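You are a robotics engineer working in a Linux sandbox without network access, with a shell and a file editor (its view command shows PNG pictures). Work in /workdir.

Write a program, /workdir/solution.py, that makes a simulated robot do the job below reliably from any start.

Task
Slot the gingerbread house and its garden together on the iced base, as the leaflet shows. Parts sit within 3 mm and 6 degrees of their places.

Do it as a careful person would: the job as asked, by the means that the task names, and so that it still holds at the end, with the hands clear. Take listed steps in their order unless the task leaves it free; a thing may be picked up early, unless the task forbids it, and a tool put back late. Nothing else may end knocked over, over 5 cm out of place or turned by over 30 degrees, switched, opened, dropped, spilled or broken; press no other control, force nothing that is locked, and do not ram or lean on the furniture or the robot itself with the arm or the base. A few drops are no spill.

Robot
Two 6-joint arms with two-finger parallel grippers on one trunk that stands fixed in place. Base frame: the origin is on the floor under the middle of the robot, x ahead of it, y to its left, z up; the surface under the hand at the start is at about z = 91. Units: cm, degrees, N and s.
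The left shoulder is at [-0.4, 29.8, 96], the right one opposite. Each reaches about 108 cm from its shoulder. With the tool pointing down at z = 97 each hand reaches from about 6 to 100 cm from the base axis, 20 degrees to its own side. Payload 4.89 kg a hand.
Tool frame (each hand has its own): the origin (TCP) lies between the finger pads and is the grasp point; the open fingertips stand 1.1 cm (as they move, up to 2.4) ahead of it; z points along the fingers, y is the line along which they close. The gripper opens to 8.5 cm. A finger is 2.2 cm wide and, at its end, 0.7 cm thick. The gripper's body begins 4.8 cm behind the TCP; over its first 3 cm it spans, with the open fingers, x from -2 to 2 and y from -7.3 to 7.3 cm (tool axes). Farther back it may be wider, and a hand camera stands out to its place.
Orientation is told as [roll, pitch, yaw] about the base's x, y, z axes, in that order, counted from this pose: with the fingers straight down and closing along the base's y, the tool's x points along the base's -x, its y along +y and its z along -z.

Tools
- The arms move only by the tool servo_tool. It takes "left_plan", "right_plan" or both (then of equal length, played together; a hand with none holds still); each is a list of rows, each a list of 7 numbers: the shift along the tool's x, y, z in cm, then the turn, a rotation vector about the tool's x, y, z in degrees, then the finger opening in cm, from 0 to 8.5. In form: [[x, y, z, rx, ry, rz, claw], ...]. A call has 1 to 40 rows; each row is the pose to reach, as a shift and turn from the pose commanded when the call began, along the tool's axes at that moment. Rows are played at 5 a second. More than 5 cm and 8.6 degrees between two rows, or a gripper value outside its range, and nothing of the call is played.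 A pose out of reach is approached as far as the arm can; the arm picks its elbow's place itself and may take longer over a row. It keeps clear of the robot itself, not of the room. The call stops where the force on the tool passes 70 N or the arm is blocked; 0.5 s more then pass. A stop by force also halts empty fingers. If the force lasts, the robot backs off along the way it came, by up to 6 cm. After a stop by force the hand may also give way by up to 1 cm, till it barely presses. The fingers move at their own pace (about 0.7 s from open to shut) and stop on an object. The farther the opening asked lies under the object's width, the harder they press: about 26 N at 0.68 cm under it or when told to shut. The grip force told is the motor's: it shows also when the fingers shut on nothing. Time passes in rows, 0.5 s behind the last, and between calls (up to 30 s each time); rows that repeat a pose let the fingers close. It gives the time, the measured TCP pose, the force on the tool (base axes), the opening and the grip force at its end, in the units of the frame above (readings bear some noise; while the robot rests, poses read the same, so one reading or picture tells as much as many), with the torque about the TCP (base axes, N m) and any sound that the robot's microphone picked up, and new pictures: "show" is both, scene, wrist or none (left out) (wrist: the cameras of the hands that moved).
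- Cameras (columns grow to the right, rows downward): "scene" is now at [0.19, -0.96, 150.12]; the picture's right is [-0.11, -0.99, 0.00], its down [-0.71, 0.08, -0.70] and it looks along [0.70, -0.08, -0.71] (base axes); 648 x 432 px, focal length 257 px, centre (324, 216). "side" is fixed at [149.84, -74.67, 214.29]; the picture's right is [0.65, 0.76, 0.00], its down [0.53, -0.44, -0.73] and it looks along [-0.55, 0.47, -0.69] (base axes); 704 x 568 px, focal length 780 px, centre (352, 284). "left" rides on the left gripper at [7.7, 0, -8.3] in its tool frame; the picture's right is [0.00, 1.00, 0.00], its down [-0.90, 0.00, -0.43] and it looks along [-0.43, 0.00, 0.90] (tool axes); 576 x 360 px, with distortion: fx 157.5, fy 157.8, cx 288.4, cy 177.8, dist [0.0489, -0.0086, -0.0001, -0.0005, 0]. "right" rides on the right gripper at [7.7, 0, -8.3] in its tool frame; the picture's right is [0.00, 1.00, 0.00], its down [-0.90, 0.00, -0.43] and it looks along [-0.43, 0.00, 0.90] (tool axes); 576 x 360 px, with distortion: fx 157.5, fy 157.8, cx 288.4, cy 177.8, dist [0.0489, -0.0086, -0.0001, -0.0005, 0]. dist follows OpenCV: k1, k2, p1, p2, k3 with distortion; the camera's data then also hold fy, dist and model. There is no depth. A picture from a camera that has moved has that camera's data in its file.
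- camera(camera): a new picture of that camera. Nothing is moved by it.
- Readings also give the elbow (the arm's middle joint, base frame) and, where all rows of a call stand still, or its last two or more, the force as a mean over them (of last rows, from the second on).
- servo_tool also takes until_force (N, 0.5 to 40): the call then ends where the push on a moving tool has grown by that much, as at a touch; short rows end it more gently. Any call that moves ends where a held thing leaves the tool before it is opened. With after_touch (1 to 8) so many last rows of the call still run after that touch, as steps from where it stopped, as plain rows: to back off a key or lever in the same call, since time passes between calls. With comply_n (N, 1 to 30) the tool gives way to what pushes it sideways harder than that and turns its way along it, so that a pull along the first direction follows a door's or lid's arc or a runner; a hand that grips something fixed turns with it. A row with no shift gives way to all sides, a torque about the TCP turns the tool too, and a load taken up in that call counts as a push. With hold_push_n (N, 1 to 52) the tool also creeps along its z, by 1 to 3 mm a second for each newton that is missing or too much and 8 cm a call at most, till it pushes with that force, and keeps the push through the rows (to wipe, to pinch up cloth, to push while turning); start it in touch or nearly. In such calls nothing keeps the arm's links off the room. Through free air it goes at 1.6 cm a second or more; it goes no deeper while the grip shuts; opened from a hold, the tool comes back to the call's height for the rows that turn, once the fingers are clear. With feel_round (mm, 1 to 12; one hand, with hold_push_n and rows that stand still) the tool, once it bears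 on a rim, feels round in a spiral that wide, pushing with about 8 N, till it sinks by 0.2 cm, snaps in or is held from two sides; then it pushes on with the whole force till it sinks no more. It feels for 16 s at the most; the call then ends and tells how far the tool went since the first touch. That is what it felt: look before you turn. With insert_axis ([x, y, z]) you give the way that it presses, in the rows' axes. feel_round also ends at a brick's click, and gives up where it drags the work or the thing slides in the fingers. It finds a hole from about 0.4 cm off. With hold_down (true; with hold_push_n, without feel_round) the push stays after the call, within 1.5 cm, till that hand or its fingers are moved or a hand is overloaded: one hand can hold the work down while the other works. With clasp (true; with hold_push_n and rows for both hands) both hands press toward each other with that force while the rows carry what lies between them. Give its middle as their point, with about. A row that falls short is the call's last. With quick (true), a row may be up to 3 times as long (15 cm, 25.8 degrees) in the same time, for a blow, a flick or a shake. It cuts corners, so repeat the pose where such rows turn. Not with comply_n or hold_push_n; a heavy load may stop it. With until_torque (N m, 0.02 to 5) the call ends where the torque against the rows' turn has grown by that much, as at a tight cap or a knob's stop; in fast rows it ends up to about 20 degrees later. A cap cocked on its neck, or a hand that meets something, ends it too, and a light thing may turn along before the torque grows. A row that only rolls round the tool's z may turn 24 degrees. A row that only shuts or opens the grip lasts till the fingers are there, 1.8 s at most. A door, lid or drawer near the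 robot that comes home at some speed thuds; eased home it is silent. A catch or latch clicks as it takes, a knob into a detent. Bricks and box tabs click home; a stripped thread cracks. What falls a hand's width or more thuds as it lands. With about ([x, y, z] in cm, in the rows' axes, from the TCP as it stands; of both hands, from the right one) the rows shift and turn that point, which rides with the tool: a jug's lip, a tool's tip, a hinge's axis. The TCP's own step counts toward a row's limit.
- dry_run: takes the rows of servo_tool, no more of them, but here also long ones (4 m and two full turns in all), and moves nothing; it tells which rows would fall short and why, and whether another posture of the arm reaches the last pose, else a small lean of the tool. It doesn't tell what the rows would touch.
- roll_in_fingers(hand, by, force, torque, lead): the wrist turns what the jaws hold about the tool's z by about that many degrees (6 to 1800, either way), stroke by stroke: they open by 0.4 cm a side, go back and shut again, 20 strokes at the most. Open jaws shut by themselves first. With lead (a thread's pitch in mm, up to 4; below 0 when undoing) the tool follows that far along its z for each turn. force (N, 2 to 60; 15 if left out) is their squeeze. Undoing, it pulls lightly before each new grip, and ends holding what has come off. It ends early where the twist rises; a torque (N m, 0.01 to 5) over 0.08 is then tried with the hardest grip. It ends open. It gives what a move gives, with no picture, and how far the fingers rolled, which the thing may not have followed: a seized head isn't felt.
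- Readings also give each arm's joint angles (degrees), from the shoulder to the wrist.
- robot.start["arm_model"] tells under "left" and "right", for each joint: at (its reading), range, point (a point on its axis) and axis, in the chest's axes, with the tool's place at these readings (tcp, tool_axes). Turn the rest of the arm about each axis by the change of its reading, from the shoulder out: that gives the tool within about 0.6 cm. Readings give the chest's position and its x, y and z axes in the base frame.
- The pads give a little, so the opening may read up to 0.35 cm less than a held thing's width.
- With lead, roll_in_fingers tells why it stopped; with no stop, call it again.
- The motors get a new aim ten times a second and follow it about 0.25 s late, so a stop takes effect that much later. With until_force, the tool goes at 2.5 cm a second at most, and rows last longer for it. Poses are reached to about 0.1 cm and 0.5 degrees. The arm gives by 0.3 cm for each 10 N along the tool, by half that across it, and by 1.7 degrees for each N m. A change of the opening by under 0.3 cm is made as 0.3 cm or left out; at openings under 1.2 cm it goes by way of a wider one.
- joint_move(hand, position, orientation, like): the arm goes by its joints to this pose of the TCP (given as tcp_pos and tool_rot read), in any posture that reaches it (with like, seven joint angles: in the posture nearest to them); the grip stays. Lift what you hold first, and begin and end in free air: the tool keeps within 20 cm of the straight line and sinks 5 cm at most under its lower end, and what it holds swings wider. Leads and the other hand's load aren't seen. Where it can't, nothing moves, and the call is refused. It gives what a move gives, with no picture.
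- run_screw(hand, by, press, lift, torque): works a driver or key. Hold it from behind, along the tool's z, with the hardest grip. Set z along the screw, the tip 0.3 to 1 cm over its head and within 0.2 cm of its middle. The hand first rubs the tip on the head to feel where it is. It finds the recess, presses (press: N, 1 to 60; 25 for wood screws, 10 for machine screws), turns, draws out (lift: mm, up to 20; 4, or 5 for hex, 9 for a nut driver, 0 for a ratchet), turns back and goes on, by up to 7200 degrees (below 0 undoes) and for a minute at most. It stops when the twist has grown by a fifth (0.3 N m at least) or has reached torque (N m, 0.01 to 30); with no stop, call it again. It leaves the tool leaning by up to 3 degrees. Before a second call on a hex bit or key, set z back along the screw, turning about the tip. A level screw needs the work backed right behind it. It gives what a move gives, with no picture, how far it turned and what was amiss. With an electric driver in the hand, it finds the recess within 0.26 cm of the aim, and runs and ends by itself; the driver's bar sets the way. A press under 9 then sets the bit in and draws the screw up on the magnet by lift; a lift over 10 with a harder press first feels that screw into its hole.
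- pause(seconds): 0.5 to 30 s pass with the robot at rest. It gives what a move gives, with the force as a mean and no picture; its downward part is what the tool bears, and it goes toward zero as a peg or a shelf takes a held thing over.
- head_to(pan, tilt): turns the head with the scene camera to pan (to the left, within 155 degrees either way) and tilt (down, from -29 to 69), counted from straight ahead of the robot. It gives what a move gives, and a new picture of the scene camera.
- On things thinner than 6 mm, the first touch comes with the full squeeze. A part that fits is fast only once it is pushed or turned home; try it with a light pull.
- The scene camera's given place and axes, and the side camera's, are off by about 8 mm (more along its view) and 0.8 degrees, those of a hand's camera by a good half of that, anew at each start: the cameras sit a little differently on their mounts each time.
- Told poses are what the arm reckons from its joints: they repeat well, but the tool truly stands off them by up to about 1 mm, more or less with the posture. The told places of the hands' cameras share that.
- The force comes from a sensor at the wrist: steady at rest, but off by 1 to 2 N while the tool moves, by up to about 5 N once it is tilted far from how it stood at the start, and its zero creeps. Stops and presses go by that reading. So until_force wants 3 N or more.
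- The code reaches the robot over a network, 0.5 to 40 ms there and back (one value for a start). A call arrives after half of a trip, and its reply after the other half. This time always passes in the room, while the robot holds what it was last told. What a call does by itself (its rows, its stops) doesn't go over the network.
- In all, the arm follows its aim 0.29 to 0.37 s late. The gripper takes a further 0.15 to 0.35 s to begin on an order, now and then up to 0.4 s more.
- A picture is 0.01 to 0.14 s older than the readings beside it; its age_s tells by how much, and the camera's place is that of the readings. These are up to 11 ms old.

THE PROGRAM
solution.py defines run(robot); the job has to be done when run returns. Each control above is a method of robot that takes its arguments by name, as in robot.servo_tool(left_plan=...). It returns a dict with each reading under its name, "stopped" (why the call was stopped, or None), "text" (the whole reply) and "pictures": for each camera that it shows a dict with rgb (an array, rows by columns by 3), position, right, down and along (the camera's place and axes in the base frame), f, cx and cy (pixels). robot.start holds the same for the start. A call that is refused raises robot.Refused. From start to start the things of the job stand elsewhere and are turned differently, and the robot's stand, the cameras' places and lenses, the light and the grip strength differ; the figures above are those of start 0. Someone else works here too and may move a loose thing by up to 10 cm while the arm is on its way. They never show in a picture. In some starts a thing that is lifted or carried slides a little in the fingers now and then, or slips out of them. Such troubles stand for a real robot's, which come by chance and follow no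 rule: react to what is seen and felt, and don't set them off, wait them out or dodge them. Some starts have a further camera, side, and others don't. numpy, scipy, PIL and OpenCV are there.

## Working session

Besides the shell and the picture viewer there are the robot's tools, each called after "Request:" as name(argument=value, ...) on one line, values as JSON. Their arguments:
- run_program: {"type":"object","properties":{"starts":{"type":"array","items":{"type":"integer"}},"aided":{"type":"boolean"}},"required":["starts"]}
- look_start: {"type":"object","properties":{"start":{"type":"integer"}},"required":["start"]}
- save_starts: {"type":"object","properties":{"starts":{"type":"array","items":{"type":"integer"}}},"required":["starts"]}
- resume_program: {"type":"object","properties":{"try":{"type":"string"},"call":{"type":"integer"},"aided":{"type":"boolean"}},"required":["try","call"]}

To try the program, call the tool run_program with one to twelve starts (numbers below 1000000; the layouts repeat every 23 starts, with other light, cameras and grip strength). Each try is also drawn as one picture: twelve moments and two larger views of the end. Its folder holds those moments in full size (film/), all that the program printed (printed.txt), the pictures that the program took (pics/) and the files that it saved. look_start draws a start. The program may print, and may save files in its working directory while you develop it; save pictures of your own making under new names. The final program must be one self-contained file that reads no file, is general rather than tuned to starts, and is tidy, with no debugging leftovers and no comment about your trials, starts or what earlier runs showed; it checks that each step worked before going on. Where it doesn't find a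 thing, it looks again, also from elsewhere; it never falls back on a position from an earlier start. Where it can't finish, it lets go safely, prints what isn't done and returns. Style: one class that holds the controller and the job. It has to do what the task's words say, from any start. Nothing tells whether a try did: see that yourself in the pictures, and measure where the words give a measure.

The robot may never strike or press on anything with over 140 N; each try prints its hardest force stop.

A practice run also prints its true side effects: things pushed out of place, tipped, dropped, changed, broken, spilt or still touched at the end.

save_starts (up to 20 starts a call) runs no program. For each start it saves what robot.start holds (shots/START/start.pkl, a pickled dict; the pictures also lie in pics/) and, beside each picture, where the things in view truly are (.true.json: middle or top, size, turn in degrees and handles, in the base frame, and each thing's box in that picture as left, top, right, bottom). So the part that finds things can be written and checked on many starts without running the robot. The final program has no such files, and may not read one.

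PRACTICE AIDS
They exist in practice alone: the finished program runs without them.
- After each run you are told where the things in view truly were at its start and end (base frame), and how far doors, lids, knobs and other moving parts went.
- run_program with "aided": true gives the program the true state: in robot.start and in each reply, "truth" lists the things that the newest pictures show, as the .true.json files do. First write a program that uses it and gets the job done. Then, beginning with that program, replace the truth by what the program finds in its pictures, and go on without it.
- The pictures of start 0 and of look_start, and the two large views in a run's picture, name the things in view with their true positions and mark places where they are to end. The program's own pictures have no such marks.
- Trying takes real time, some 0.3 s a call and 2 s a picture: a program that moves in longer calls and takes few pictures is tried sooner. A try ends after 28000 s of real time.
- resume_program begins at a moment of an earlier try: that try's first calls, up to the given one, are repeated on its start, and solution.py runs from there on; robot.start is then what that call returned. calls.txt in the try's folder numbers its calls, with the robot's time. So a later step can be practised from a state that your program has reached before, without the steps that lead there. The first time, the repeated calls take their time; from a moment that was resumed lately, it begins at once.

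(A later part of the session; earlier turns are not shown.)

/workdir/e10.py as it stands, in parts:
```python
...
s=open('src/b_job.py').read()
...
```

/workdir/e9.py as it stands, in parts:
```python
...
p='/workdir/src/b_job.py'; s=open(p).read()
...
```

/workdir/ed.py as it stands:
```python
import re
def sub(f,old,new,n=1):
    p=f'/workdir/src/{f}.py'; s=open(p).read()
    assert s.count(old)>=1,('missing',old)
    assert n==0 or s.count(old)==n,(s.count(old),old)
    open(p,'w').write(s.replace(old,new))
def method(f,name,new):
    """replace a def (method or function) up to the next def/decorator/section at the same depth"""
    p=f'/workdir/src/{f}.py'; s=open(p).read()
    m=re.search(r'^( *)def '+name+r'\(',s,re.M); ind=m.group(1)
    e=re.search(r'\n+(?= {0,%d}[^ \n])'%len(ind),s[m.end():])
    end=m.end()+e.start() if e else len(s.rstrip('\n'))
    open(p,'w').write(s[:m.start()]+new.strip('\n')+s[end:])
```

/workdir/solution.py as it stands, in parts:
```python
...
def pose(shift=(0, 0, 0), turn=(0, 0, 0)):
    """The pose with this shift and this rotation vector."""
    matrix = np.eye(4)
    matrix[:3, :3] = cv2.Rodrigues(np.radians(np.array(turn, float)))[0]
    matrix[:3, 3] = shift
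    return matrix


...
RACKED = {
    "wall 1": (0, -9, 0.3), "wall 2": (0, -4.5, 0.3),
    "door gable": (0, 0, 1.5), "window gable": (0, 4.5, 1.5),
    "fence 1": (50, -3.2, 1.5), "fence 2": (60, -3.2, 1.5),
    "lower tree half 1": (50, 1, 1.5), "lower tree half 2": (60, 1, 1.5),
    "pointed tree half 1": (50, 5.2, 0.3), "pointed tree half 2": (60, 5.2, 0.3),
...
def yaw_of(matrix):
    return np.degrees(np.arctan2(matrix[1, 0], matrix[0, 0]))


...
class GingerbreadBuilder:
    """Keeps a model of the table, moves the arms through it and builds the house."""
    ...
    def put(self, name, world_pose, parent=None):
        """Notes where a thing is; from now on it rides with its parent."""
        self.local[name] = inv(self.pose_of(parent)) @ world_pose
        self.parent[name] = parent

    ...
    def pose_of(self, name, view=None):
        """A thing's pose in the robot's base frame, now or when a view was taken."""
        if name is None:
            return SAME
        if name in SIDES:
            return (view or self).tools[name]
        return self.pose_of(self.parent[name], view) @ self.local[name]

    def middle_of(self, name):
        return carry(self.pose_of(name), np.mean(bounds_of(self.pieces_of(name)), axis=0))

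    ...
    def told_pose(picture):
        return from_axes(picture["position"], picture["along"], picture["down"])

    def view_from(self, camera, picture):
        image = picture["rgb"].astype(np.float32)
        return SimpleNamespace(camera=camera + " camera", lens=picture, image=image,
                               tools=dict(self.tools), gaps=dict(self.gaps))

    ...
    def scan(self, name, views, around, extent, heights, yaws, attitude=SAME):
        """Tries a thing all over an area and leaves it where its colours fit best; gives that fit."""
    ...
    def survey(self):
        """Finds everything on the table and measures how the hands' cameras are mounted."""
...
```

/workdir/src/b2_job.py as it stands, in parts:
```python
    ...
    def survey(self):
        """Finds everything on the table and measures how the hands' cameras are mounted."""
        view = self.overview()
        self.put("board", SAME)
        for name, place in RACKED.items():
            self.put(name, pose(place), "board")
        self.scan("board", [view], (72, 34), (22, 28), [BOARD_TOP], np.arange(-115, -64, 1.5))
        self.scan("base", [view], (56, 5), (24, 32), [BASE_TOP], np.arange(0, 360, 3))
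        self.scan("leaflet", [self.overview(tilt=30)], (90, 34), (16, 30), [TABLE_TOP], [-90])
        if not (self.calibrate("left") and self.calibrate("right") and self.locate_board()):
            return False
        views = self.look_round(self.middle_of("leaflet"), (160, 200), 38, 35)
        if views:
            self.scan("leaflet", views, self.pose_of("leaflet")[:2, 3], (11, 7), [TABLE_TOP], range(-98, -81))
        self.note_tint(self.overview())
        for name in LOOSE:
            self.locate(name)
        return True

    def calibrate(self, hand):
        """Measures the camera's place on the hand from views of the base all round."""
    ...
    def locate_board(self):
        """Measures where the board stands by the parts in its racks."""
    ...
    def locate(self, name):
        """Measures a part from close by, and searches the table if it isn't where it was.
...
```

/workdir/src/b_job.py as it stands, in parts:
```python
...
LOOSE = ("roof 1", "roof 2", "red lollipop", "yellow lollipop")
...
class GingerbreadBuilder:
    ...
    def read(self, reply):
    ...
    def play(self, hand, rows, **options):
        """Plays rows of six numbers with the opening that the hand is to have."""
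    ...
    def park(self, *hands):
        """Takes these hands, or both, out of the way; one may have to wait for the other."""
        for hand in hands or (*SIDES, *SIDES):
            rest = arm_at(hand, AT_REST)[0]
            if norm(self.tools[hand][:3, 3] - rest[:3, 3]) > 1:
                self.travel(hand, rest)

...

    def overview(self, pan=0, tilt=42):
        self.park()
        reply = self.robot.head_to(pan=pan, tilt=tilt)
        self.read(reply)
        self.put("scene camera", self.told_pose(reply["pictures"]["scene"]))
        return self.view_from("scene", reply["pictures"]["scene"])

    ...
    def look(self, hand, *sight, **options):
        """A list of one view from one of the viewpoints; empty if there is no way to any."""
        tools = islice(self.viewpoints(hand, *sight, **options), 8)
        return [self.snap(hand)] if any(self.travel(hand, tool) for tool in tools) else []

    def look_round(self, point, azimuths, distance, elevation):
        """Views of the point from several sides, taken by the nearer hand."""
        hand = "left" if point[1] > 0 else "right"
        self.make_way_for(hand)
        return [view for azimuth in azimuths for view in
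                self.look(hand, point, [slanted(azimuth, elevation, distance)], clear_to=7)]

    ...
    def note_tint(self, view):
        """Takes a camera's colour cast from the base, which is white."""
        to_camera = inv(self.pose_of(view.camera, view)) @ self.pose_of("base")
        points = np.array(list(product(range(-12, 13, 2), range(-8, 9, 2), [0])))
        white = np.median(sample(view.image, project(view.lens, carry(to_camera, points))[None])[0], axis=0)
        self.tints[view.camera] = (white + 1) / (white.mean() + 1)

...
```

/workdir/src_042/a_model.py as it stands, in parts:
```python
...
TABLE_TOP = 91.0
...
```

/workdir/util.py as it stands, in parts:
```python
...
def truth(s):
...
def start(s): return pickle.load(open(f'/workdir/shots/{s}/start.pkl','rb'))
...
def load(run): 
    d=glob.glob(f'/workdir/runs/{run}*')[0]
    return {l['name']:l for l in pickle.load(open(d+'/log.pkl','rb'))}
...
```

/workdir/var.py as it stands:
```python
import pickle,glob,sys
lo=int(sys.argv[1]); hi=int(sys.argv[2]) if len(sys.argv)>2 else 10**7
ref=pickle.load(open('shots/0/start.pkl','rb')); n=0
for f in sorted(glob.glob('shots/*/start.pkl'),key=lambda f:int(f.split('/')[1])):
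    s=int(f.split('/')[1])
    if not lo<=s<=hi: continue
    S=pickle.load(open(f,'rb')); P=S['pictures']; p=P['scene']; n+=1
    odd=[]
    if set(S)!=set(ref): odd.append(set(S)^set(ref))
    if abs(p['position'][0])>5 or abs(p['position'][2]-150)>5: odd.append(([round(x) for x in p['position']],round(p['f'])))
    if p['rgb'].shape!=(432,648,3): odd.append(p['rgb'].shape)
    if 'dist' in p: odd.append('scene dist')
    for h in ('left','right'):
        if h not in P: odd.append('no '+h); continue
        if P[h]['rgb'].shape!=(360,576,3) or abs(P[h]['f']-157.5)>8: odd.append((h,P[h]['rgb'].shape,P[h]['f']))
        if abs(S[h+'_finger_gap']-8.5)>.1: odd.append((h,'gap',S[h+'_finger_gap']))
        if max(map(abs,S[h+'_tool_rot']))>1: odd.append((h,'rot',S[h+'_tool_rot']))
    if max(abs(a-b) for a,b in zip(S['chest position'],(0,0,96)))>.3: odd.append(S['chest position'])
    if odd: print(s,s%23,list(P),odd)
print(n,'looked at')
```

```bash
cd /workdir && sed -n 233,256p src/b_job.py; sed -n 534,622p src/b_job.py; cat util.py | head -40; python3 - <<'E'
import pickle,glob
for f in sorted(glob.glob('shots/*/start.pkl'),key=lambda f:int(f.split('/')[1])):
    S=pickle.load(open(f,'rb'))
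    if 'side' in S['pictures']: p=S['pictures']['side']; print(f.split('/')[1], [round(x) for x in p['position']], round(p['f']), end='; ')
E
```

```text
    # ------------------------------------------------------------ moving

    def read(self, reply):
        self.joints = {hand: np.delete(reply[hand + "_joint angles"], 2) for hand in SIDES}
        for hand in SIDES:
            turn = Rotation.from_euler("xyz", reply[hand + "_tool_rot"], degrees=True)
            self.tools[hand] = pose(reply[hand + "_tcp_pos"],
                                    turn.as_rotvec(degrees=True)) @ FINGERS_DOWN
            self.gaps[hand], self.grips[hand] = reply[hand + "_finger_gap"], reply[hand + "_grip_force"]
            self.forces[hand] = np.array(reply.get(hand + "_mean force")
                                         or reply[hand + "_contact_force"])

    def play(self, hand, rows, **options):
        """Plays rows of six numbers with the opening that the hand is to have."""
        plan = [[*map(float, row), float(self.openings[hand])] for row in rows]
        try:
            reply = self.robot.servo_tool(**{hand + "_plan": plan}, **options)
        except self.robot.Refused as refusal:
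            return {"stopped": str(refusal)}
        self.read(reply)
        return reply

    def set_fingers(self, hand, opening):
        if opening != self.openings[hand]:
    # ------------------------------------------------------------ finding by colours

    def note_tint(self, view):
        """Takes a camera's colour cast from the base, which is white."""
        to_camera = inv(self.pose_of(view.camera, view)) @ self.pose_of("base")
        points = np.array(list(product(range(-12, 13, 2), range(-8, 9, 2), [0])))
        white = np.median(sample(view.image, project(view.lens, carry(to_camera, points))[None])[0], axis=0)
        self.tints[view.camera] = (white + 1) / (white.mean() + 1)

    def probes(self, name, members):
        """Points in and round a thing (its own frame) that should show a colour, or should not."""
        inside, outside = {}, {}
        flat = Y if name in PLACES and is_plate(name) else UP
        for member in members:
            at = inv(self.pose_of(name)) @ self.pose_of(member)
            for p in self.pieces_of(member):
                colour, spokes = list(COLOURS)[p.colour], p.points - p.centre
                if colour not in ("wood", "shade", "stick", "paper", "unknown"):
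                    inside.setdefault(colour, []).append(carry(at, p.centre + 0.7 * spokes))
                    if member == name and colour != "white" and name != "leaflet":
                        around = p.points + 0.8 * unit(spokes * (1 - flat))
                        outside.setdefault(colour, []).extend(
                            point for point in around[:, None]
                            if len(self.pieces_of(name)) < 3
                            or distance_to(self.pieces_of(name), point, np.zeros(1), 1) > 0.3)
        probes = []
        for groups, weight in ((inside, 1), (outside, -0.7)):
            for colour, points in groups.items():
                points = np.vstack(points)
                points = points[np.random.default_rng(0).permutation(len(points))[:60]]
                probes.append((colour, points, weight / len(points) / len(inside)))
        return probes

    def unexplained(self, view, members):
        """A mask of the pixels that show neither a hand nor a part other than these."""
        mask = np.ones(view.image.shape[:2], np.float32)
        for name in [*SIDES, *{*PLACES, "leaflet"}.intersection(self.local).difference(members)]:
            to_camera = inv(self.pose_of(view.camera, view)) @ self.pose_of(name, view)
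            for p in self.pieces_of(name, view):
                seen = carry(to_camera, np.vstack([p.corners, p.points]))
                seen = seen[unit(seen)[:, 2] > 0.3]
                if len(seen) and norm(carry(to_camera, p.centre)) > 3:
                    outline = cv2.convexHull(project(view.lens, seen).round().astype(np.int32))
                    cv2.fillConvexPoly(mask, outline, 0)
        return cv2.erode(mask, np.ones((3, 3)))

    def sights(self, views, members):
        return [(view, colour_maps(view.image / self.tints.get(view.camera, 1)),
                 self.unexplained(view, members)) for view in views]

    def scan(self, name, views, around, extent, heights, yaws, attitude=SAME):
        """Tries a thing all over an area and leaves it where its colours fit best; gives that fit."""
        cell = 0.4
        self.put(name, SAME)
        members = self.riders(name) + ([] if name == "board" else [name])
        probes = [(colour, carry(attitude, points), weight)
                  for colour, points, weight in self.probes(name, members)]
        border = int(max(norm(points[:, :2], axis=1).max() for _, points, _ in probes) / cell) + 2
        counts = (np.broadcast_to(extent, 2) / cell).astype(int)
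        grid = np.stack(np.meshgrid(*[centre + cell * np.arange(-n - border, n + border + 1)
                                      for centre, n in zip(around[:2], counts)], indexing="ij"), -1)
        rows, columns = 2 * counts + 1
        places = grid[border:-border, border:-border].reshape(-1, 2)
        sights = self.sights(views, members)

        @lru_cache(maxsize=None)
        def layer(colour, z):
            total, weight = np.zeros(grid.shape[:2], np.float32), 0.15 * np.sqrt(len(views))
            for view, maps, mask in sights:
                seen = carry(inv(self.pose_of(view.camera, view)),
                             np.dstack([grid, np.full(grid.shape[:2], z)]))
                pixels = project(view.lens, seen)
                shows = (unit(seen)[..., 2] > 0.42) * sample(mask, pixels)
                total, weight = total + shows * sample(maps[colour], pixels), weight + shows
            return total / (weight + 1e-6)

        best = (-np.inf,)
        for height, yaw in product(heights, yaws):
            score = np.zeros((rows, columns), np.float32)
            for colour, points, weight in probes:
                for x, y, z in carry(pose((0, 0, height), (0, 0, yaw)), points):
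                    i, j = border + round(x / cell), border + round(y / cell)
                    score += weight * layer(colour, round(z * 2) / 2)[i:i + rows, j:j + columns]
            if score.max() > best[0]:
                best = score.max(), pose((*places[score.argmax()], height), (0, 0, yaw))
        self.put(name, best[1] @ attitude)
        return best[0]

    def tumble(self, name, views, doubt):
import json,glob,pickle,numpy as np
def truth(s):
    d={}
    out=[]
    seen=set()
    for f in sorted(glob.glob(f'/workdir/shots/{s}/pics/*.true.json')):
        for t in json.load(open(f))['things']:
            k=(t['name'],tuple(t['centre']))
            if k not in seen:
                seen.add(k); out.append(t)
    return sorted(out,key=lambda t:t['name'])
def start(s): return pickle.load(open(f'/workdir/shots/{s}/start.pkl','rb'))
import cv2
def load(run): 
    d=glob.glob(f'/workdir/runs/{run}*')[0]
    return {l['name']:l for l in pickle.load(open(d+'/log.pkl','rb'))}
def proj(p,X):
    d=np.atleast_2d(X)-p['position']
    x=d@p['right']/(d@p['along']); y=d@p['down']/(d@p['along'])
    if 'dist' in p:
        k1,k2,p1,p2,k3=p['dist']; r2=x*x+y*y; k=1+k1*r2+k2*r2**2+k3*r2**3
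        x,y=x*k+2*p1*x*y+p2*(r2+2*x*x),y*k+p1*(r2+2*y*y)+2*p2*x*y
    return np.stack([p['cx']+p['f']*x,p['cy']+p.get('fy',p['f'])*y],-1)
def ortho(p,O,U,V,ur,vr,s=40,grid=True,gain=1.0):
    u=np.arange(ur[0],ur[1],1/s); v=np.arange(vr[1],vr[0],-1/s)
    X=np.array(O)+u[None,:,None]*np.array(U)+v[:,None,None]*np.array(V)
    uv=proj(p,X.reshape(-1,3)).reshape(len(v),len(u),2).astype(np.float32)-0.5
    im=cv2.remap(np.ascontiguousarray(p['rgb'][:,:,::-1]),uv[...,0],uv[...,1],cv2.INTER_CUBIC)
    im=np.clip(im*float(gain),0,255).astype(np.uint8)
    if grid:
        o=im.copy()
        for a in range(int(np.ceil(ur[0])),int(ur[1])+1):
            x=int(round((a-ur[0])*s)); cv2.line(o,(x,0),(x,im.shape[0]),(255,255,0),1); cv2.putText(im,str(a),(x+2,12),0,0.4,(0,0,255),1)
        for a in range(int(np.ceil(vr[0])),int(vr[1])+1):
            y=int(round((vr[1]-a)*s)); cv2.line(o,(0,y),(im.shape[1],y),(255,255,0),1); cv2.putText(im,str(a),(2,y-2),0,0.4,(0,0,255),1)
        im=cv2.addWeighted(im,0.75,o,0.25,0)
    return im
from scipy.spatial.transform import Rotation as Rot
def fixcam(p,v):
    R=np.stack([p['right'],p['down'],p['along']],1); R2=R@Rot.from_rotvec(v[3:],degrees=True).as_matrix()
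0 [150, -75, 214] 780; 1 [175, 16, 220] 780; 8 [137, -24, 221] 780; 10 [122, -49, 211] 780; 15 [148, -24, 209] 780; 21 [94, -80, 210] 780; 87 [13, -126, 219] 780; 1002 [81, -96, 209] 780; 1003 [143, -24, 220] 780; 1012 [178, -39, 212] 780; 1016 [128, -38, 211] 780; 1018 [203, 88, 219] 780; 
```

```bash
cd /workdir && ./mk final && cp solution.py fin_tmp.py && ./mk && cat > t_fix.py <<'E'
import sys,numpy as np,types
import fin_tmp as s, util
for st,cam in [(87,'scene')]+[(k,'side') for k in (0,1,8,10,15,21,87,1002,1003,1012,1016,1018)]:
    S=util.start(st); b=s.GingerbreadBuilder(types.SimpleNamespace(start=S))
    b.put('scene camera',b.told_pose(S['pictures'][cam])); view=b.view_from('scene',S['pictures'][cam])
    b.put('board',s.SAME)
    for n,p in s.RACKED.items(): b.put(n,s.pose(p),'board')
    a=b.scan("board", [view], (72, 34), (22, 28), [s.BOARD_TOP], np.arange(-115, -64, 1.5))
    c=b.scan("base", [view], (56, 5), (24, 32), [s.BASE_TOP], np.arange(0, 360, 3))
    T={t['name']:t for t in util.truth(st%23)}
    def err(n,tn): 
        t=T[tn]; return (b.middle_of(n)[:2]-t['centre'][:2]).round(1), round((s.yaw_of(b.pose_of(n))-[v for k,v in t.items() if 'turn' in k or 'yaw' in k][0]+180)%360-180)
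    print(st,cam,'board %.2f'%a,err('door gable','door gable'),'base %.2f'%c,err('base','iced base'))
E
timeout 500 python3 t_fix.py
```

```text
87 scene board 0.57 (array([-2.3,  0.4]), 0) base 0.72 (array([-2. ,  0.9]), 1)
0 side board 0.55 (array([-0.1,  1.6]), 0) base 0.74 (array([-0.7,  1.6]), 2)
1 side board 0.58 (array([-3.2, -0.5]), 2) base 0.74 (array([-1.8, -0.5]), -2)
8 side board 0.66 (array([ 0.9, -0.4]), 0) base 0.71 (array([ 1.7, -0.1]), -3)
10 side board 0.59 (array([-2.1, -0.3]), 1) base 0.73 (array([-1.4, -0.6]), -1)
15 side board 0.68 (array([-1.2,  0.3]), 2) base 0.65 (array([-1. ,  0.8]), -1)
21 side board 0.41 (array([-2. , -1.2]), 0) base 0.77 (array([-1.9, -0.3]), 0)
87 side board 0.48 (array([ 1.7, -0.8]), -1) base 0.56 (array([ 1.2, -0.7]), 1)
1002 side board 0.63 (array([-1. ,  0.6]), 1) base 0.78 (array([-0.6,  0.3]), -1)
1003 side board 0.59 (array([-1.2,  1.2]), 2) base 0.74 (array([0.2, 1.2]), -2)
1012 side board 0.64 (array([-0.9,  0. ]), 0) base 0.74 (array([-0.7,  0.4]), -1)
1016 side board 0.54 (array([-1.8,  1.9]), 1) base 0.64 (array([-1. ,  1.6]), -1)
1018 side board 0.44 (array([1.3, 3.2]), 1) base 0.70 (array([1. , 2.6]), 1)
```

```bash
cd /workdir && cat > e21.py <<'E'
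from ed import *
sub('b_job','''    def overview(self, pan=0, tilt=42):
        self.park()
        reply = self.robot.head_to(pan=pan, tilt=tilt)
        self.read(reply)
''','''    def overview(self):
        """A view of the whole table by the scene camera, which is on the robot's head or else fixed."""
        self.park()
        if "head pan, tilt" in self.robot.start:
            reply = self.robot.head_to(pan=0, tilt=42)
        else:
            reply = self.play("left", np.zeros((2, 6)), show="scene")
        self.read(reply)
''')
sub('b2_job','''        self.scan("leaflet", [self.overview(tilt=30)], (90, 34), (16, 30), [TABLE_TOP], [-90])
        if not (self.calibrate("left") and self.calibrate("right") and self.locate_board()):
            return False
        views = self.look_round(self.middle_of("leaflet"), (160, 200), 38, 35)
        if views:
            self.scan("leaflet", views, self.pose_of("leaflet")[:2, 3], (11, 7), [TABLE_TOP], range(-98, -81))
        self.note_tint(self.overview())
        for name in LOOSE:
            self.locate(name)
        return True
''','''        if not (self.locate_leaflet((90, 34, 106), 55, (16, 30))
                and self.calibrate("left") and self.calibrate("right") and self.locate_board()):
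            return False
        self.locate_leaflet(self.middle_of("leaflet"), 38, (11, 7))
        self.note_tint(self.overview())
        for name in LOOSE:
            self.locate(name)
        return True

    def locate_leaflet(self, around, distance, extent):
        """Finds the leaflet, which the arms have to keep clear of; tells whether a hand could look."""
        views = self.look_round(np.array(around), (160, 200), distance, 35)
        if views:
            self.scan("leaflet", views, around, extent, [TABLE_TOP], range(-98, -81, 2))
        return bool(views)
''')
E
python3 e21.py && grep -n '"leaflet"' src/a_model.py; sed -n '/"leaflet"/,+3p' src/a_model.py | head -30; for r in runs/045_* runs/042_*; do echo -n "$(basename $r): "; grep "scan.* leaflet" $r/log.txt | sed 's/.*leaflet//; s/tilt.*//; s/  */ /g' | tr '\n' ';'; echo; done
```

```text
173:    "leaflet": [leaning("paper", (-21, 21), (0, 26.5)), leaning("hole", (-19.7, 10.6), (24.3, 26)),
    "leaflet": [leaning("paper", (-21, 21), (0, 26.5)), leaning("hole", (-19.7, 10.6), (24.3, 26)),
                *[leaning("hole", (x - 1.6, x + 1.6), (z - 1.2, z + 1.2))
                  for x, z in ((-5.3, 20.2), (5.2, 20.2), (15.4, 20.2), (-4.5, 12.3), (5, 12.3),
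                               (-2.5, 5.5), (10.9, 5.5))]],
045_start101:  0.59 mid [ 94.73 18. 104.25] yaw -90.0 ; 0.46 mid [ 91.49 17.57 104.25] yaw -96.0 ;
045_start103:  0.60 mid [ 97.53 22. 104.25] yaw -90.0 ; 0.53 mid [ 97.12 21.45 104.25] yaw -94.0 ;
045_start107:  0.62 mid [ 99.14 27.6 104.25] yaw -90.0 ; 0.44 mid [ 97.08 26.63 104.25] yaw -97.0 ;
045_start86:  0.46 mid [ 97.94 42.4 104.25] yaw -90.0 ; 0.57 mid [102.72 42.02 104.25] yaw -87.0 ;
045_start87: 
045_start88:  0.64 mid [ 93.94 21.2 104.25] yaw -90.0 ; 0.47 mid [ 93.14 21.6 104.25] yaw -90.0 ;
045_start89:  0.62 mid [ 95.53 41.2 104.25] yaw -90.0 ; 0.51 mid [ 97.13 43.48 104.25] yaw -88.0 ;
045_start90:  0.49 mid [ 94.34 28.8 104.25] yaw -90.0 ; 0.43 mid [ 97.12 30.78 104.25] yaw -93.0 ;
045_start91:  0.52 mid [ 86.73 34.4 104.25] yaw -90.0 ; 0.46 mid [ 89.09 35.57 104.25] yaw -96.0 ;
045_start92:  0.56 mid [ 99.94 22.4 104.25] yaw -90.0 ; 0.47 mid [ 96.28 20.63 104.25] yaw -97.0 ;
045_start95:  0.52 mid [102.34 41.2 104.25] yaw -90.0 ; 0.41 mid [ 98.34 38.8 104.25] yaw -90.0 ;
045_start99:  0.58 mid [ 96.73 18. 104.25] yaw -90.0 ; 0.39 mid [ 95.88 17.83 104.25] yaw -97.0 ;
042_start68:  0.37 mid [ 87.53 33.2 104.25] yaw -90.0 ; 0.48 mid [ 89.09 35.57 104.25] yaw -96.0 ;
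042_start69:  0.55 mid [ 93.14 21.6 104.25] yaw -90.0 ; 0.47 mid [ 96.28 20.63 104.25] yaw -97.0 ;
042_start70:  0.60 mid [103.94 38. 104.25] yaw -90.0 ; 0.50 mid [101.94 38. 104.25] yaw -90.0 ;
042_start72:  0.48 mid [101.14 39.6 104.25] yaw -90.0 ; 0.42 mid [ 98.72 38.65 104.25] yaw -94.0 ;
042_start73:  0.53 mid [ 99.14 40.4 104.25] yaw -90.0 ; 0.37 mid [ 94.72 40.25 104.25] yaw -94.0 ;
042_start74:  0.62 mid [ 93.14 32. 104.25] yaw -90.0 ; 0.50 mid [ 93.12 30.65 104.25] yaw -94.0 ;
042_start76:  0.59 mid [ 97.94 19.2 104.25] yaw -90.0 ; 0.48 mid [ 96.28 17.83 104.25] yaw -97.0 ;
042_start77:  0.49 mid [ 94.73 47.6 104.25] yaw -90.0 ; 0.47 mid [ 91.94 44.8 104.25] yaw -90.0 ;
042_start78:  0.47 mid [ 85.94 16. 104.25] yaw -90.0 ; 0.51 mid [ 91.48 17.03 104.25] yaw -97.0 ;
042_start79:  0.53 mid [ 89.94 36. 104.25] yaw -90.0 ; 0.52 mid [ 93.12 36.82 104.25] yaw -87.0 ;
042_start80:  0.65 mid [ 94.73 22.8 104.25] yaw -90.0 ; 0.43 mid [ 97.12 21.18 104.25] yaw -93.0 ;
042_start85:  0.53 mid [ 92.73 36. 104.25] yaw -90.0 ; 0.42 mid [ 91.92 36.65 104.25] yaw -94.0 ;
```

```bash
cd /workdir && ./mk && cat >> solution.py <<'E'
def _only(self):
    print(self.survey(), {n: self.middle_of(n).round(1).tolist() for n in LOOSE if n in self.local}); self.park()
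GingerbreadBuilder.build = _only
E
python3 -c "import ast;ast.parse(open('solution.py').read())"
```

```text
(no output)
```

Request:
run_program(starts=[87,1,22,9,8], aided=true)

```text
start 87: the program ran to its end; ended at 359 s after 107 calls; force stops 0; side effects: none; picture: runs/048_start87/film.png
truly, at the start (base frame, cm): iced base middle [56.8, 12.1, 93.4], turned 11.0 degrees; window gable middle [81.9, 37.4, 99.1], turned -93.0 degrees; door gable middle [77.5, 37.6, 99.1], turned -93.0 degrees; gingerbread wall middle [73.0, 37.9, 95.5], turned -93.0 degrees; gingerbread roof middle [50.1, 39.2, 93.3], turned -156.0 degrees; gingerbread wall middle [68.5, 38.2, 95.5], turned -93.0 degrees; gingerbread roof middle [45.1, -14.8, 93.1], turned 154.0 degrees; candy stick middle [61.9, -16.6, 93.6], turned -3.0 degrees; lower tree half middle [75.6, -12.3, 96.9], turned -93.0 degrees; lower tree half middle [75.0, -22.3, 96.9], turned -93.0 degrees; pointed tree half middle [79.8, -12.6, 97.4], turned -93.0 degrees; pointed tree half middle [79.2, -22.6, 97.4], turned -93.0 degrees; gingerbread fence middle [71.4, -12.1, 94.8], turned -93.0 degrees; gingerbread fence middle [70.8, -22.1, 94.8], turned -93.0 degrees; red lollipop middle [80.3, 12.0, 93.0], turned -99.0 degrees; yellow lollipop middle [84.2, 4.4, 92.5], turned -85.0 degrees
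truly, at the end (base frame, cm): iced base middle [56.8, 12.1, 93.4], turned 11.0 degrees; window gable middle [81.9, 37.4, 99.1], turned -93.0 degrees; door gable middle [77.5, 37.6, 99.1], turned -93.0 degrees; gingerbread wall middle [73.0, 37.9, 95.5], turned -93.0 degrees; gingerbread roof middle [50.1, 39.2, 93.3], turned -156.0 degrees; gingerbread wall middle [68.5, 38.2, 95.5], turned -93.0 degrees; gingerbread roof middle [45.1, -14.8, 93.1], turned 154.0 degrees; candy stick middle [61.9, -16.6, 93.6], turned -3.0 degrees; lower tree half middle [75.6, -12.3, 96.9], turned -93.0 degrees; lower tree half middle [75.0, -22.3, 96.9], turned -93.0 degrees; pointed tree half middle [79.8, -12.6, 97.4], turned -93.0 degrees; pointed tree half middle [79.2, -22.6, 97.4], turned -93.0 degrees; gingerbread fence middle [71.4, -12.1, 94.8], turned -93.0 degrees; gingerbread fence middle [70.8, -22.1, 94.8], turned -93.0 degrees; red lollipop middle [80.3, 12.0, 93.0], turned -99.0 degrees; yellow lollipop middle [84.2, 4.4, 92.5], turned -85.0 degrees
True {'roof 1': [45.1, -14.8, 93.1], 'roof 2': [50.1, 39.2, 93.3], 'red lollipop': [80.3, 12.1, 93.1], 'yellow lollipop': [84.2, 4.4, 92.6]}
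cpu 54

start 1: the program ran to its end; ended at 371 s after 110 calls; force stops 0; side effects: none; picture: runs/048_start1/film.png
truly, at the start (base frame, cm): iced base middle [65.8, 7.9, 93.4], turned -88.0 degrees; window gable middle [84.9, 34.3, 99.1], turned -87.0 degrees; door gable middle [80.4, 34.1, 99.1], turned -87.0 degrees; gingerbread wall middle [75.9, 33.8, 95.5], turned -87.0 degrees; gingerbread roof middle [56.7, 30.2, 93.5], turned -76.0 degrees; gingerbread wall middle [71.4, 33.6, 95.5], turned -87.0 degrees; gingerbread roof middle [57.1, -22.8, 93.4], turned 60.0 degrees; candy stick middle [71.1, -21.5, 93.6], turned 3.0 degrees; lower tree half middle [84.2, -15.8, 96.9], turned -87.0 degrees; lower tree half middle [84.8, -25.8, 96.9], turned -87.0 degrees; pointed tree half middle [88.4, -15.6, 97.4], turned -87.0 degrees; pointed tree half middle [89.0, -25.5, 97.4], turned -87.0 degrees; gingerbread fence middle [80.0, -16.0, 94.8], turned -87.0 degrees; gingerbread fence middle [80.6, -26.0, 94.8], turned -87.0 degrees; red lollipop middle [88.3, -7.8, 93.0], turned 52.0 degrees; yellow lollipop middle [81.2, -7.7, 93.0], turned 8.0 degrees
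truly, at the end (base frame, cm): iced base middle [65.8, 7.9, 93.4], turned -88.0 degrees; window gable middle [84.9, 34.3, 99.1], turned -87.0 degrees; door gable middle [80.4, 34.1, 99.1], turned -87.0 degrees; gingerbread wall middle [75.9, 33.8, 95.5], turned -87.0 degrees; gingerbread roof middle [56.7, 30.2, 93.5], turned -76.0 degrees; gingerbread wall middle [71.4, 33.6, 95.5], turned -87.0 degrees; gingerbread roof middle [57.1, -22.8, 93.4], turned 60.0 degrees; candy stick middle [71.1, -21.5, 93.6], turned 3.0 degrees; lower tree half middle [84.2, -15.8, 96.9], turned -87.0 degrees; lower tree half middle [84.8, -25.8, 96.9], turned -87.0 degrees; pointed tree half middle [88.4, -15.6, 97.4], turned -87.0 degrees; pointed tree half middle [89.0, -25.5, 97.4], turned -87.0 degrees; gingerbread fence middle [80.0, -16.0, 94.8], turned -87.0 degrees; gingerbread fence middle [80.6, -26.0, 94.8], turned -87.0 degrees; red lollipop middle [88.3, -7.8, 93.0], turned 52.0 degrees; yellow lollipop middle [81.2, -7.7, 93.0], turned 8.0 degrees
True {'roof 1': [56.7, 30.2, 93.5], 'roof 2': [57.1, -22.8, 93.4], 'red lollipop': [88.4, -7.9, 93.1], 'yellow lollipop': [81.3, -7.8, 93.1]}
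cpu 52

start 22: the program ran to its end; ended at 360 s after 109 calls; force stops 0; side effects: none; picture: runs/048_start22/film.png
truly, at the start (base frame, cm): iced base middle [64.8, 3.3, 93.4], turned 88.0 degrees; window gable middle [72.7, 32.5, 99.1], turned -92.0 degrees; door gable middle [68.2, 32.6, 99.1], turned -92.0 degrees; gingerbread wall middle [63.7, 32.7, 95.5], turned -92.0 degrees; gingerbread roof middle [48.7, 40.9, 93.5], turned -167.0 degrees; gingerbread wall middle [59.2, 32.9, 95.5], turned -92.0 degrees; gingerbread roof middle [40.9, -23.1, 93.5], turned 145.0 degrees; candy stick middle [54.2, -22.0, 93.6], turned -2.0 degrees; lower tree half middle [67.7, -17.4, 96.9], turned -92.0 degrees; lower tree half middle [67.4, -27.4, 96.9], turned -92.0 degrees; pointed tree half middle [71.9, -17.5, 97.4], turned -92.0 degrees; pointed tree half middle [71.6, -27.5, 97.4], turned -92.0 degrees; gingerbread fence middle [63.5, -17.3, 94.8], turned -92.0 degrees; gingerbread fence middle [63.2, -27.3, 94.8], turned -92.0 degrees; red lollipop middle [47.1, 11.6, 93.0], turned -9.0 degrees; yellow lollipop middle [40.9, -6.7, 92.5], turned -140.0 degrees
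truly, at the end (base frame, cm): iced base middle [64.8, 3.3, 93.4], turned 88.0 degrees; window gable middle [72.7, 32.5, 99.1], turned -92.0 degrees; door gable middle [68.2, 32.6, 99.1], turned -92.0 degrees; gingerbread wall middle [63.7, 32.7, 95.5], turned -92.0 degrees; gingerbread roof middle [48.7, 40.9, 93.5], turned -167.0 degrees; gingerbread wall middle [59.2, 32.9, 95.5], turned -92.0 degrees; gingerbread roof middle [40.9, -23.1, 93.5], turned 145.0 degrees; candy stick middle [54.2, -22.0, 93.6], turned -2.0 degrees; lower tree half middle [67.7, -17.4, 96.9], turned -92.0 degrees; lower tree half middle [67.4, -27.4, 96.9], turned -92.0 degrees; pointed tree half middle [71.9, -17.5, 97.4], turned -92.0 degrees; pointed tree half middle [71.6, -27.5, 97.4], turned -92.0 degrees; gingerbread fence middle [63.5, -17.3, 94.8], turned -92.0 degrees; gingerbread fence middle [63.2, -27.3, 94.8], turned -92.0 degrees; red lollipop middle [47.1, 11.6, 93.0], turned -9.0 degrees; yellow lollipop middle [40.9, -6.7, 92.5], turned -140.0 degrees
True {'roof 1': [40.9, -23.1, 93.5], 'roof 2': [48.7, 40.9, 93.5], 'red lollipop': [47.1, 11.6, 93.1], 'yellow lollipop': [40.9, -6.7, 92.6]}
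cpu 54

start 9: the program ran to its end; ended at 371 s after 109 calls; force stops 0; side effects: none; picture: runs/048_start9/film.png
truly, at the start (base frame, cm): iced base middle [43.9, -3.1, 93.3], turned -30.0 degrees; window gable middle [75.7, 23.8, 99.1], turned -90.0 degrees; door gable middle [71.2, 23.8, 99.1], turned -90.0 degrees; gingerbread wall middle [66.7, 23.8, 95.5], turned -90.0 degrees; gingerbread roof middle [43.3, 26.8, 93.3], turned 145.0 degrees; gingerbread wall middle [62.2, 23.9, 95.5], turned -90.0 degrees; gingerbread roof middle [42.8, -30.8, 93.2], turned -180.0 degrees; candy stick middle [58.3, -31.1, 93.6], turned 0.0 degrees; lower tree half middle [71.8, -26.2, 96.9], turned -90.0 degrees; lower tree half middle [71.7, -36.2, 96.9], turned -90.0 degrees; pointed tree half middle [76.0, -26.2, 97.4], turned -90.0 degrees; pointed tree half middle [75.9, -36.2, 97.4], turned -90.0 degrees; gingerbread fence middle [67.6, -26.2, 94.8], turned -90.0 degrees; gingerbread fence middle [67.5, -36.2, 94.8], turned -90.0 degrees; red lollipop middle [65.6, 1.5, 93.0], turned 23.0 degrees; yellow lollipop middle [68.6, -44.4, 94.2], turned -3.0 degrees
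truly, at the end (base frame, cm): iced base middle [43.9, -3.1, 93.3], turned -30.0 degrees; window gable middle [75.7, 23.8, 99.1], turned -90.0 degrees; door gable middle [71.2, 23.8, 99.1], turned -90.0 degrees; gingerbread wall middle [66.7, 23.8, 95.5], turned -90.0 degrees; gingerbread roof middle [43.3, 26.8, 93.3], turned 145.0 degrees; gingerbread wall middle [62.2, 23.9, 95.5], turned -90.0 degrees; gingerbread roof middle [42.8, -30.8, 93.2], turned -180.0 degrees; candy stick middle [58.3, -31.1, 93.6], turned 0.0 degrees; lower tree half middle [71.8, -26.2, 96.9], turned -90.0 degrees; lower tree half middle [71.7, -36.2, 96.9], turned -90.0 degrees; pointed tree half middle [76.0, -26.2, 97.4], turned -90.0 degrees; pointed tree half middle [75.9, -36.2, 97.4], turned -90.0 degrees; gingerbread fence middle [67.6, -26.2, 94.8], turned -90.0 degrees; gingerbread fence middle [67.5, -36.2, 94.8], turned -90.0 degrees; red lollipop middle [65.6, 1.5, 93.0], turned 23.0 degrees; yellow lollipop middle [68.6, -44.4, 94.2], turned -3.0 degrees
True {'roof 1': [42.7, -30.8, 93.1], 'roof 2': [43.3, 26.7, 93.2], 'red lollipop': [65.6, 1.5, 93.0], 'yellow lollipop': [68.6, -44.3, 94.2]}
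cpu 54

start 8: the program ran to its end; ended at 362 s after 109 calls; force stops 0; side effects: none; picture: runs/048_start8/film.png
truly, at the start (base frame, cm): iced base middle [64.7, 15.5, 93.4], turned 87.0 degrees; window gable middle [73.2, 43.6, 99.1], turned -85.0 degrees; door gable middle [68.7, 43.2, 99.1], turned -85.0 degrees; gingerbread wall middle [64.2, 42.8, 95.5], turned -85.0 degrees; gingerbread roof middle [52.9, 40.3, 93.5], turned 7.0 degrees; gingerbread wall middle [59.7, 42.5, 95.5], turned -85.0 degrees; gingerbread roof middle [42.1, -3.6, 93.0], turned -154.0 degrees; candy stick middle [60.8, -12.6, 93.6], turned 5.0 degrees; lower tree half middle [73.8, -6.6, 96.9], turned -85.0 degrees; lower tree half middle [74.6, -16.5, 96.9], turned -85.0 degrees; pointed tree half middle [77.9, -6.2, 97.4], turned -85.0 degrees; pointed tree half middle [78.7, -16.2, 97.4], turned -85.0 degrees; gingerbread fence middle [69.6, -6.9, 94.8], turned -85.0 degrees; gingerbread fence middle [70.4, -16.9, 94.8], turned -85.0 degrees; red lollipop middle [78.5, -24.5, 94.2], turned 119.0 degrees; yellow lollipop middle [48.1, 9.6, 93.0], turned 32.0 degrees
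truly, at the end (base frame, cm): iced base middle [64.7, 15.5, 93.4], turned 87.0 degrees; window gable middle [73.2, 43.6, 99.1], turned -85.0 degrees; door gable middle [68.7, 43.2, 99.1], turned -85.0 degrees; gingerbread wall middle [64.2, 42.8, 95.5], turned -85.0 degrees; gingerbread roof middle [52.9, 40.3, 93.5], turned 7.0 degrees; gingerbread wall middle [59.7, 42.5, 95.5], turned -85.0 degrees; gingerbread roof middle [42.1, -3.6, 93.0], turned -154.0 degrees; candy stick middle [60.8, -12.6, 93.6], turned 5.0 degrees; lower tree half middle [73.8, -6.6, 96.9], turned -85.0 degrees; lower tree half middle [74.6, -16.5, 96.9], turned -85.0 degrees; pointed tree half middle [77.9, -6.2, 97.4], turned -85.0 degrees; pointed tree half middle [78.7, -16.2, 97.4], turned -85.0 degrees; gingerbread fence middle [69.6, -6.9, 94.8], turned -85.0 degrees; gingerbread fence middle [70.4, -16.9, 94.8], turned -85.0 degrees; red lollipop middle [78.5, -24.5, 94.2], turned 119.0 degrees; yellow lollipop middle [48.1, 9.6, 93.0], turned 32.0 degrees
True {'roof 1': [42.2, -3.5, 93.0], 'roof 2': [52.9, 40.3, 93.4], 'red lollipop': [78.5, -24.4, 94.2], 'yellow lollipop': [48.1, 9.6, 93.1]}
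cpu 54
```

```bash
cd /workdir && for r in runs/046_*; do echo -n "$(basename $r): "; grep "scan.* leaflet" $r/log.txt | sed 's/.*leaflet//; s/tilt.*//; s/  */ /g' | tr '\n' ';'; echo; grep -c . $r/calls.txt; grep "STOP\|NONE\|FAILED" $r/log.txt | cut -c1-120; done; ./lgs 046_start87 | cut -c1-110
```

```text
046_*: 
grep: runs/046_*/log.txt: No such file or directory
grep: runs/046_*/calls.txt: No such file or directory
grep: runs/046_*/log.txt: No such file or directory
awk: fatal: cannot open file `runs/046_start87/log.txt' for reading: No such file or directory
```

```bash
cd /workdir && for r in runs/048_*; do echo -n "$(basename $r): "; grep "scan.* leaflet" $r/log.txt | sed 's/.*leaflet//; s/tilt.*//; s/  */ /g' | tr '\n' ';'; echo; grep "STOP\|NONE\|FAILED" $r/log.txt | cut -c1-120; done; ./lgs 048_start87 | cut -c1-110; ./tri 045
```

```text
048_start1:  0.51 mid [102.73 37.48 104.25] yaw -88.0 ; 0.43 mid [102.67 37.88 104.25] yaw -90.0 ;
048_start22:  0.53 mid [ 88.29 35.97 104.25] yaw -96.0 ; 0.48 mid [ 89.01 35.42 104.25] yaw -94.0 ;
048_start8:  0.44 mid [ 91.53 44.52 104.25] yaw -92.0 ; 0.38 mid [ 91.85 44.77 104.25] yaw -94.0 ;
048_start87:  0.56 mid [ 96.33 31.48 104.25] yaw -88.0 ; 0.44 mid [ 97.46 32.95 104.25] yaw -88.0 ;
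048_start9:  0.46 mid [ 91.06 17.3 104.25] yaw -98.0 ; 0.41 mid [ 91.75 17.27 104.25] yaw -96.0 ;
19 calibrate left True mid [56.7 12.19 93.41] yaw 11.0 tilt 0.1 
33 calibrate right True mid [56.78 12.12 93.39] yaw 11.0 tilt 0.0 
44 locate_board True [77.39 37.66 92.18 0.01 0.02 -93.21] (7s)
58 rec#9 roof 1 True mid [45.11 -14.78 93.12] yaw 154.2 tilt 6.7 [0.58, 0.63, 0.7] (5s)
64 rec#11 roof 1 True mid [45.13 -14.76 93.09] yaw -26.1 tilt 6.8 [0.58, 0.72, 0.65] (5s)
72 rec#14 roof 2 True mid [50.09 39.28 93.33] yaw 23.9 tilt 7.6 [0.7, 0.78, 0.72] (5s)
78 rec#16 roof 2 True mid [50.06 39.24 93.31] yaw 24.0 tilt 8.1 [0.7, 0.93, 0.73] (5s)
86 rec#20 red lollipop True mid [80.27 12.11 93.09] yaw 37.9 tilt 81.6 [0.97, 0.87, 0.84] 
92 rec#23 red lollipop True mid [80.31 12.08 93.14] yaw 40.0 tilt 82.1 [0.97, 0.8, 1.0] 
100 rec#27 yellow lollipop True mid [84.18 4.46 92.58] yaw -6.9 tilt 65.8 [1.0, 0.91, 0.82] 
106 rec#30 yellow lollipop True mid [84.19 4.45 92.56] yaw -8.2 tilt 67.9 [0.97, 0.89, 0.93] 
== 045_start101 tilt 3.3 802 2677.1 The house and its garden are complete.

== 045_start103 tilt 4.3 814 2773.6 The house and its garden are complete.
618 place red False lean 0; 623 set_down red; 
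== 045_start107 tilt 5.6 916 3125.2 The house and its garden are complete.
327 ease_home roof 1; 408 ease_home roof 1; 879 ease_home roof 2; 900 ease_home candy stick; 
== 045_start86 tilt 5.0 1018 3679.8 The house and its garden are complete.
380 STOP (right hand): the held thing left the tool; 380 place candy stick False lean 0; 380 lower candy stick height 4.38; 382 set_down candy stick; 433 ease_home candy stick; 482 ease_home candy stick; 519 lower LT 1 height 0.66; 747 place yellow False lean 0; 753 set_down yellow; 813 ease_home yellow; 926 ease_home roof 1; 948 ease_home roof 2; 970 ease_home candy stick; 1002 ease_home roof 1; 
== 045_start87 tilt    The work broke off: Refused('no such method')
2 REFUSED no such method; 2 EXCEPTION Traceback (most recent call last):; 
== 045_start88 tilt 3.9 795 2707.7 The house and its garden are complete.
594 place yellow False lean 0; 599 set_down yellow; 
== 045_start89 tilt 0.1 766 2659.1 The house and its garden are complete.
238 STOP (left hand): the held thing left the tool; 238 place wall 2 False lean 1; 238 lower wall 2 height 10.66; 240 set_down wall 2; 276 lower wall 2 height 0.63; 
== 045_start90 tilt 0.0 724 2588.2 The house and its garden are complete.

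== 045_start91 tilt 0.0 785 2750.3 The house and its garden are complete.
600 reach_for yellow NO GRASP; 606 drag yellow right; 614 reach_for yellow NO GRASP; 619 drag yellow right; 634 STOP (left hand): the held thing left the tool; 635 place yellow False lean 33; 635 lower yellow height 5.64; 637 set_down yellow; 
== 045_start92 tilt 0.1 754 2468.3 The house and its garden are complete.

== 045_start95 tilt 3.2 746 2607.3 The house and its garden are complete.

== 045_start99 tilt 3.5 901 3183.5 The house and its garden are complete.
256 lower wall 2 height 0.50; 666 ease_home red; 
```

```bash
cd /workdir && ./mk && python3 - <<'E'
s=open('var.py').read()
s=s.replace("    if odd: print","""    for h in ('left','right'):
        m=np.array(P[h]['position'])-S[h+'_tcp_pos']
        if np.abs(m-(-7.7,0,8.3)).max()>.5 or np.abs(np.array(P[h]['along'])-(.43,0,-.9)).max()>.03: odd.append((h,'mount',m.round(1),P[h]['along']))
        if S[h+'_tcp_pos'][2]<112 or not 30<S[h+'_tcp_pos'][0]<60: odd.append((h,S[h+'_tcp_pos']))
    if str(S['arm_model']).count('axis')!=str(ref['arm_model']).count('axis'): odd.append('arm')
    if not 230<p['f']<340: odd.append(p['f'])
    if any(not 45<P[c]['rgb'].mean()<190 for c in P): odd.append({c:round(P[c]['rgb'].mean()) for c in P})
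    if odd: print""").replace("import pickle,","import numpy as np,pickle,")
open('var.py','w').write(s)
E
python3 var.py 0
```

```text
87 18 ['scene', 'right', 'left', 'side'] [{'head pan, tilt'}, ([127, -36, 219], 594), 593.5]
44 looked at
```

Request:
save_starts(starts=[2000,2001,2002,2003,2004,2005,2006,2007,2008,2009,2010,2011,2012,2013,2014,2015,2016,2017,2018,2019])

```text
shots/2000: start.pkl, pics/000_scene.true.json, pics/000_right.true.json, pics/000_left.true.json
shots/2001: start.pkl, pics/000_scene.true.json, pics/000_right.true.json, pics/000_left.true.json
shots/2002: start.pkl, pics/000_scene.true.json, pics/000_right.true.json, pics/000_left.true.json
shots/2003: start.pkl, pics/000_scene.true.json, pics/000_right.true.json, pics/000_left.true.json
shots/2004: start.pkl, pics/000_scene.true.json, pics/000_right.true.json, pics/000_left.true.json, pics/000_side.true.json
shots/2005: start.pkl, pics/000_scene.true.json, pics/000_right.true.json, pics/000_left.true.json, pics/000_side.true.json
shots/2006: start.pkl, pics/000_scene.true.json, pics/000_right.true.json, pics/000_left.true.json, pics/000_side.true.json
shots/2007: start.pkl, pics/000_scene.true.json, pics/000_right.true.json, pics/000_left.true.json
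shots/2008: start.pkl, pics/000_scene.true.json, pics/000_right.true.json, pics/000_left.true.json
shots/2009: start.pkl, pics/000_scene.true.json, pics/000_right.true.json, pics/000_left.true.json
shots/2010: start.pkl, pics/000_scene.true.json, pics/000_right.true.json, pics/000_left.true.json
shots/2011: start.pkl, pics/000_scene.true.json, pics/000_right.true.json, pics/000_left.true.json, pics/000_side.true.json
shots/2012: start.pkl, pics/000_scene.true.json, pics/000_right.true.json, pics/000_left.true.json
shots/2013: start.pkl, pics/000_scene.true.json, pics/000_right.true.json, pics/000_left.true.json, pics/000_side.true.json
shots/2014: start.pkl, pics/000_scene.true.json, pics/000_right.true.json, pics/000_left.true.json
shots/2015: start.pkl, pics/000_scene.true.json, pics/000_right.true.json, pics/000_left.true.json, pics/000_side.true.json
shots/2016: start.pkl, pics/000_scene.true.json, pics/000_right.true.json, pics/000_left.true.json
shots/2017: start.pkl, pics/000_scene.true.json, pics/000_right.true.json, pics/000_left.true.json
shots/2018: start.pkl, pics/000_scene.true.json, pics/000_right.true.json, pics/000_left.true.json
shots/2019: start.pkl, pics/000_scene.true.json, pics/000_right.true.json, pics/000_left.true.json
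```

Request:
save_starts(starts=[500020,500021,500022,500023,500024,500025,500026,500027,500028,500029,500030,500031,500032,500033,500034,500035,500036,500037,500038,500039])

```text
shots/500020: start.pkl, pics/000_scene.true.json, pics/000_right.true.json, pics/000_left.true.json, pics/000_side.true.json
shots/500021: start.pkl, pics/000_scene.true.json, pics/000_right.true.json, pics/000_left.true.json
shots/500022: start.pkl, pics/000_scene.true.json, pics/000_right.true.json, pics/000_left.true.json, pics/000_side.true.json
shots/500023: start.pkl, pics/000_scene.true.json, pics/000_right.true.json, pics/000_left.true.json
shots/500024: start.pkl, pics/000_scene.true.json, pics/000_right.true.json, pics/000_left.true.json
shots/500025: start.pkl, pics/000_scene.true.json, pics/000_right.true.json, pics/000_left.true.json
shots/500026: start.pkl, pics/000_scene.true.json, pics/000_right.true.json, pics/000_left.true.json
shots/500027: start.pkl, pics/000_scene.true.json, pics/000_right.true.json, pics/000_left.true.json, pics/000_side.true.json
shots/500028: start.pkl, pics/000_scene.true.json, pics/000_right.true.json, pics/000_left.true.json, pics/000_side.true.json
shots/500029: start.pkl, pics/000_scene.true.json, pics/000_right.true.json, pics/000_left.true.json
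shots/500030: start.pkl, pics/000_scene.true.json, pics/000_right.true.json, pics/000_left.true.json
shots/500031: start.pkl, pics/000_scene.true.json, pics/000_right.true.json, pics/000_left.true.json, pics/000_side.true.json
shots/500032: start.pkl, pics/000_scene.true.json, pics/000_right.true.json, pics/000_left.true.json
shots/500033: start.pkl, pics/000_scene.true.json, pics/000_right.true.json, pics/000_left.true.json
shots/500034: start.pkl, pics/000_scene.true.json, pics/000_right.true.json, pics/000_left.true.json
shots/500035: start.pkl, pics/000_scene.true.json, pics/000_right.true.json, pics/000_left.true.json, pics/000_side.true.json
shots/500036: start.pkl, pics/000_scene.true.json, pics/000_right.true.json, pics/000_left.true.json, pics/000_side.true.json
shots/500037: start.pkl, pics/000_scene.true.json, pics/000_right.true.json, pics/000_left.true.json
shots/500038: start.pkl, pics/000_scene.true.json, pics/000_right.true.json, pics/000_left.true.json, pics/000_side.true.json
shots/500039: start.pkl, pics/000_scene.true.json, pics/000_right.true.json, pics/000_left.true.json
```

Request:
save_starts(starts=[900040,900041,900042,900043,900044,900045,900046,900047,900048,900049,900050,900051,900052,900053,900054,900055,900056,900057,900058,900059])

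```text
shots/900040: start.pkl, pics/000_scene.true.json, pics/000_right.true.json, pics/000_left.true.json
shots/900041: start.pkl, pics/000_scene.true.json, pics/000_right.true.json, pics/000_left.true.json, pics/000_side.true.json
shots/900042: start.pkl, pics/000_scene.true.json, pics/000_right.true.json, pics/000_left.true.json
shots/900043: start.pkl, pics/000_scene.true.json, pics/000_right.true.json, pics/000_left.true.json
shots/900044: start.pkl, pics/000_scene.true.json, pics/000_right.true.json, pics/000_left.true.json
shots/900045: start.pkl, pics/000_scene.true.json, pics/000_right.true.json, pics/000_left.true.json
shots/900046: start.pkl, pics/000_scene.true.json, pics/000_right.true.json, pics/000_left.true.json
shots/900047: start.pkl, pics/000_scene.true.json, pics/000_right.true.json, pics/000_left.true.json
shots/900048: start.pkl, pics/000_scene.true.json, pics/000_right.true.json, pics/000_left.true.json
shots/900049: start.pkl, pics/000_scene.true.json, pics/000_right.true.json, pics/000_left.true.json
shots/900050: start.pkl, pics/000_scene.true.json, pics/000_right.true.json, pics/000_left.true.json
shots/900051: start.pkl, pics/000_scene.true.json, pics/000_right.true.json, pics/000_left.true.json
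shots/900052: start.pkl, pics/000_scene.true.json, pics/000_right.true.json, pics/000_left.true.json
shots/900053: start.pkl, pics/000_scene.true.json, pics/000_right.true.json, pics/000_left.true.json
shots/900054: start.pkl, pics/000_scene.true.json, pics/000_right.true.json, pics/000_left.true.json, pics/000_side.true.json
shots/900055: start.pkl, pics/000_scene.true.json, pics/000_right.true.json, pics/000_left.true.json
shots/900056: start.pkl, pics/000_scene.true.json, pics/000_right.true.json, pics/000_left.true.json, pics/000_side.true.json
shots/900057: start.pkl, pics/000_scene.true.json, pics/000_right.true.json, pics/000_left.true.json, pics/000_side.true.json
shots/900058: start.pkl, pics/000_scene.true.json, pics/000_right.true.json, pics/000_left.true.json
shots/900059: start.pkl, pics/000_scene.true.json, pics/000_right.true.json, pics/000_left.true.json
```

```bash
cd /workdir && python3 var.py 2000
```

```text
900058 22 ['scene', 'right', 'left'] [('left', 'mount', array([-7.3, -0. ,  7.6]), array([ 0.4312,  0.001 , -0.9022]))]
60 looked at
```

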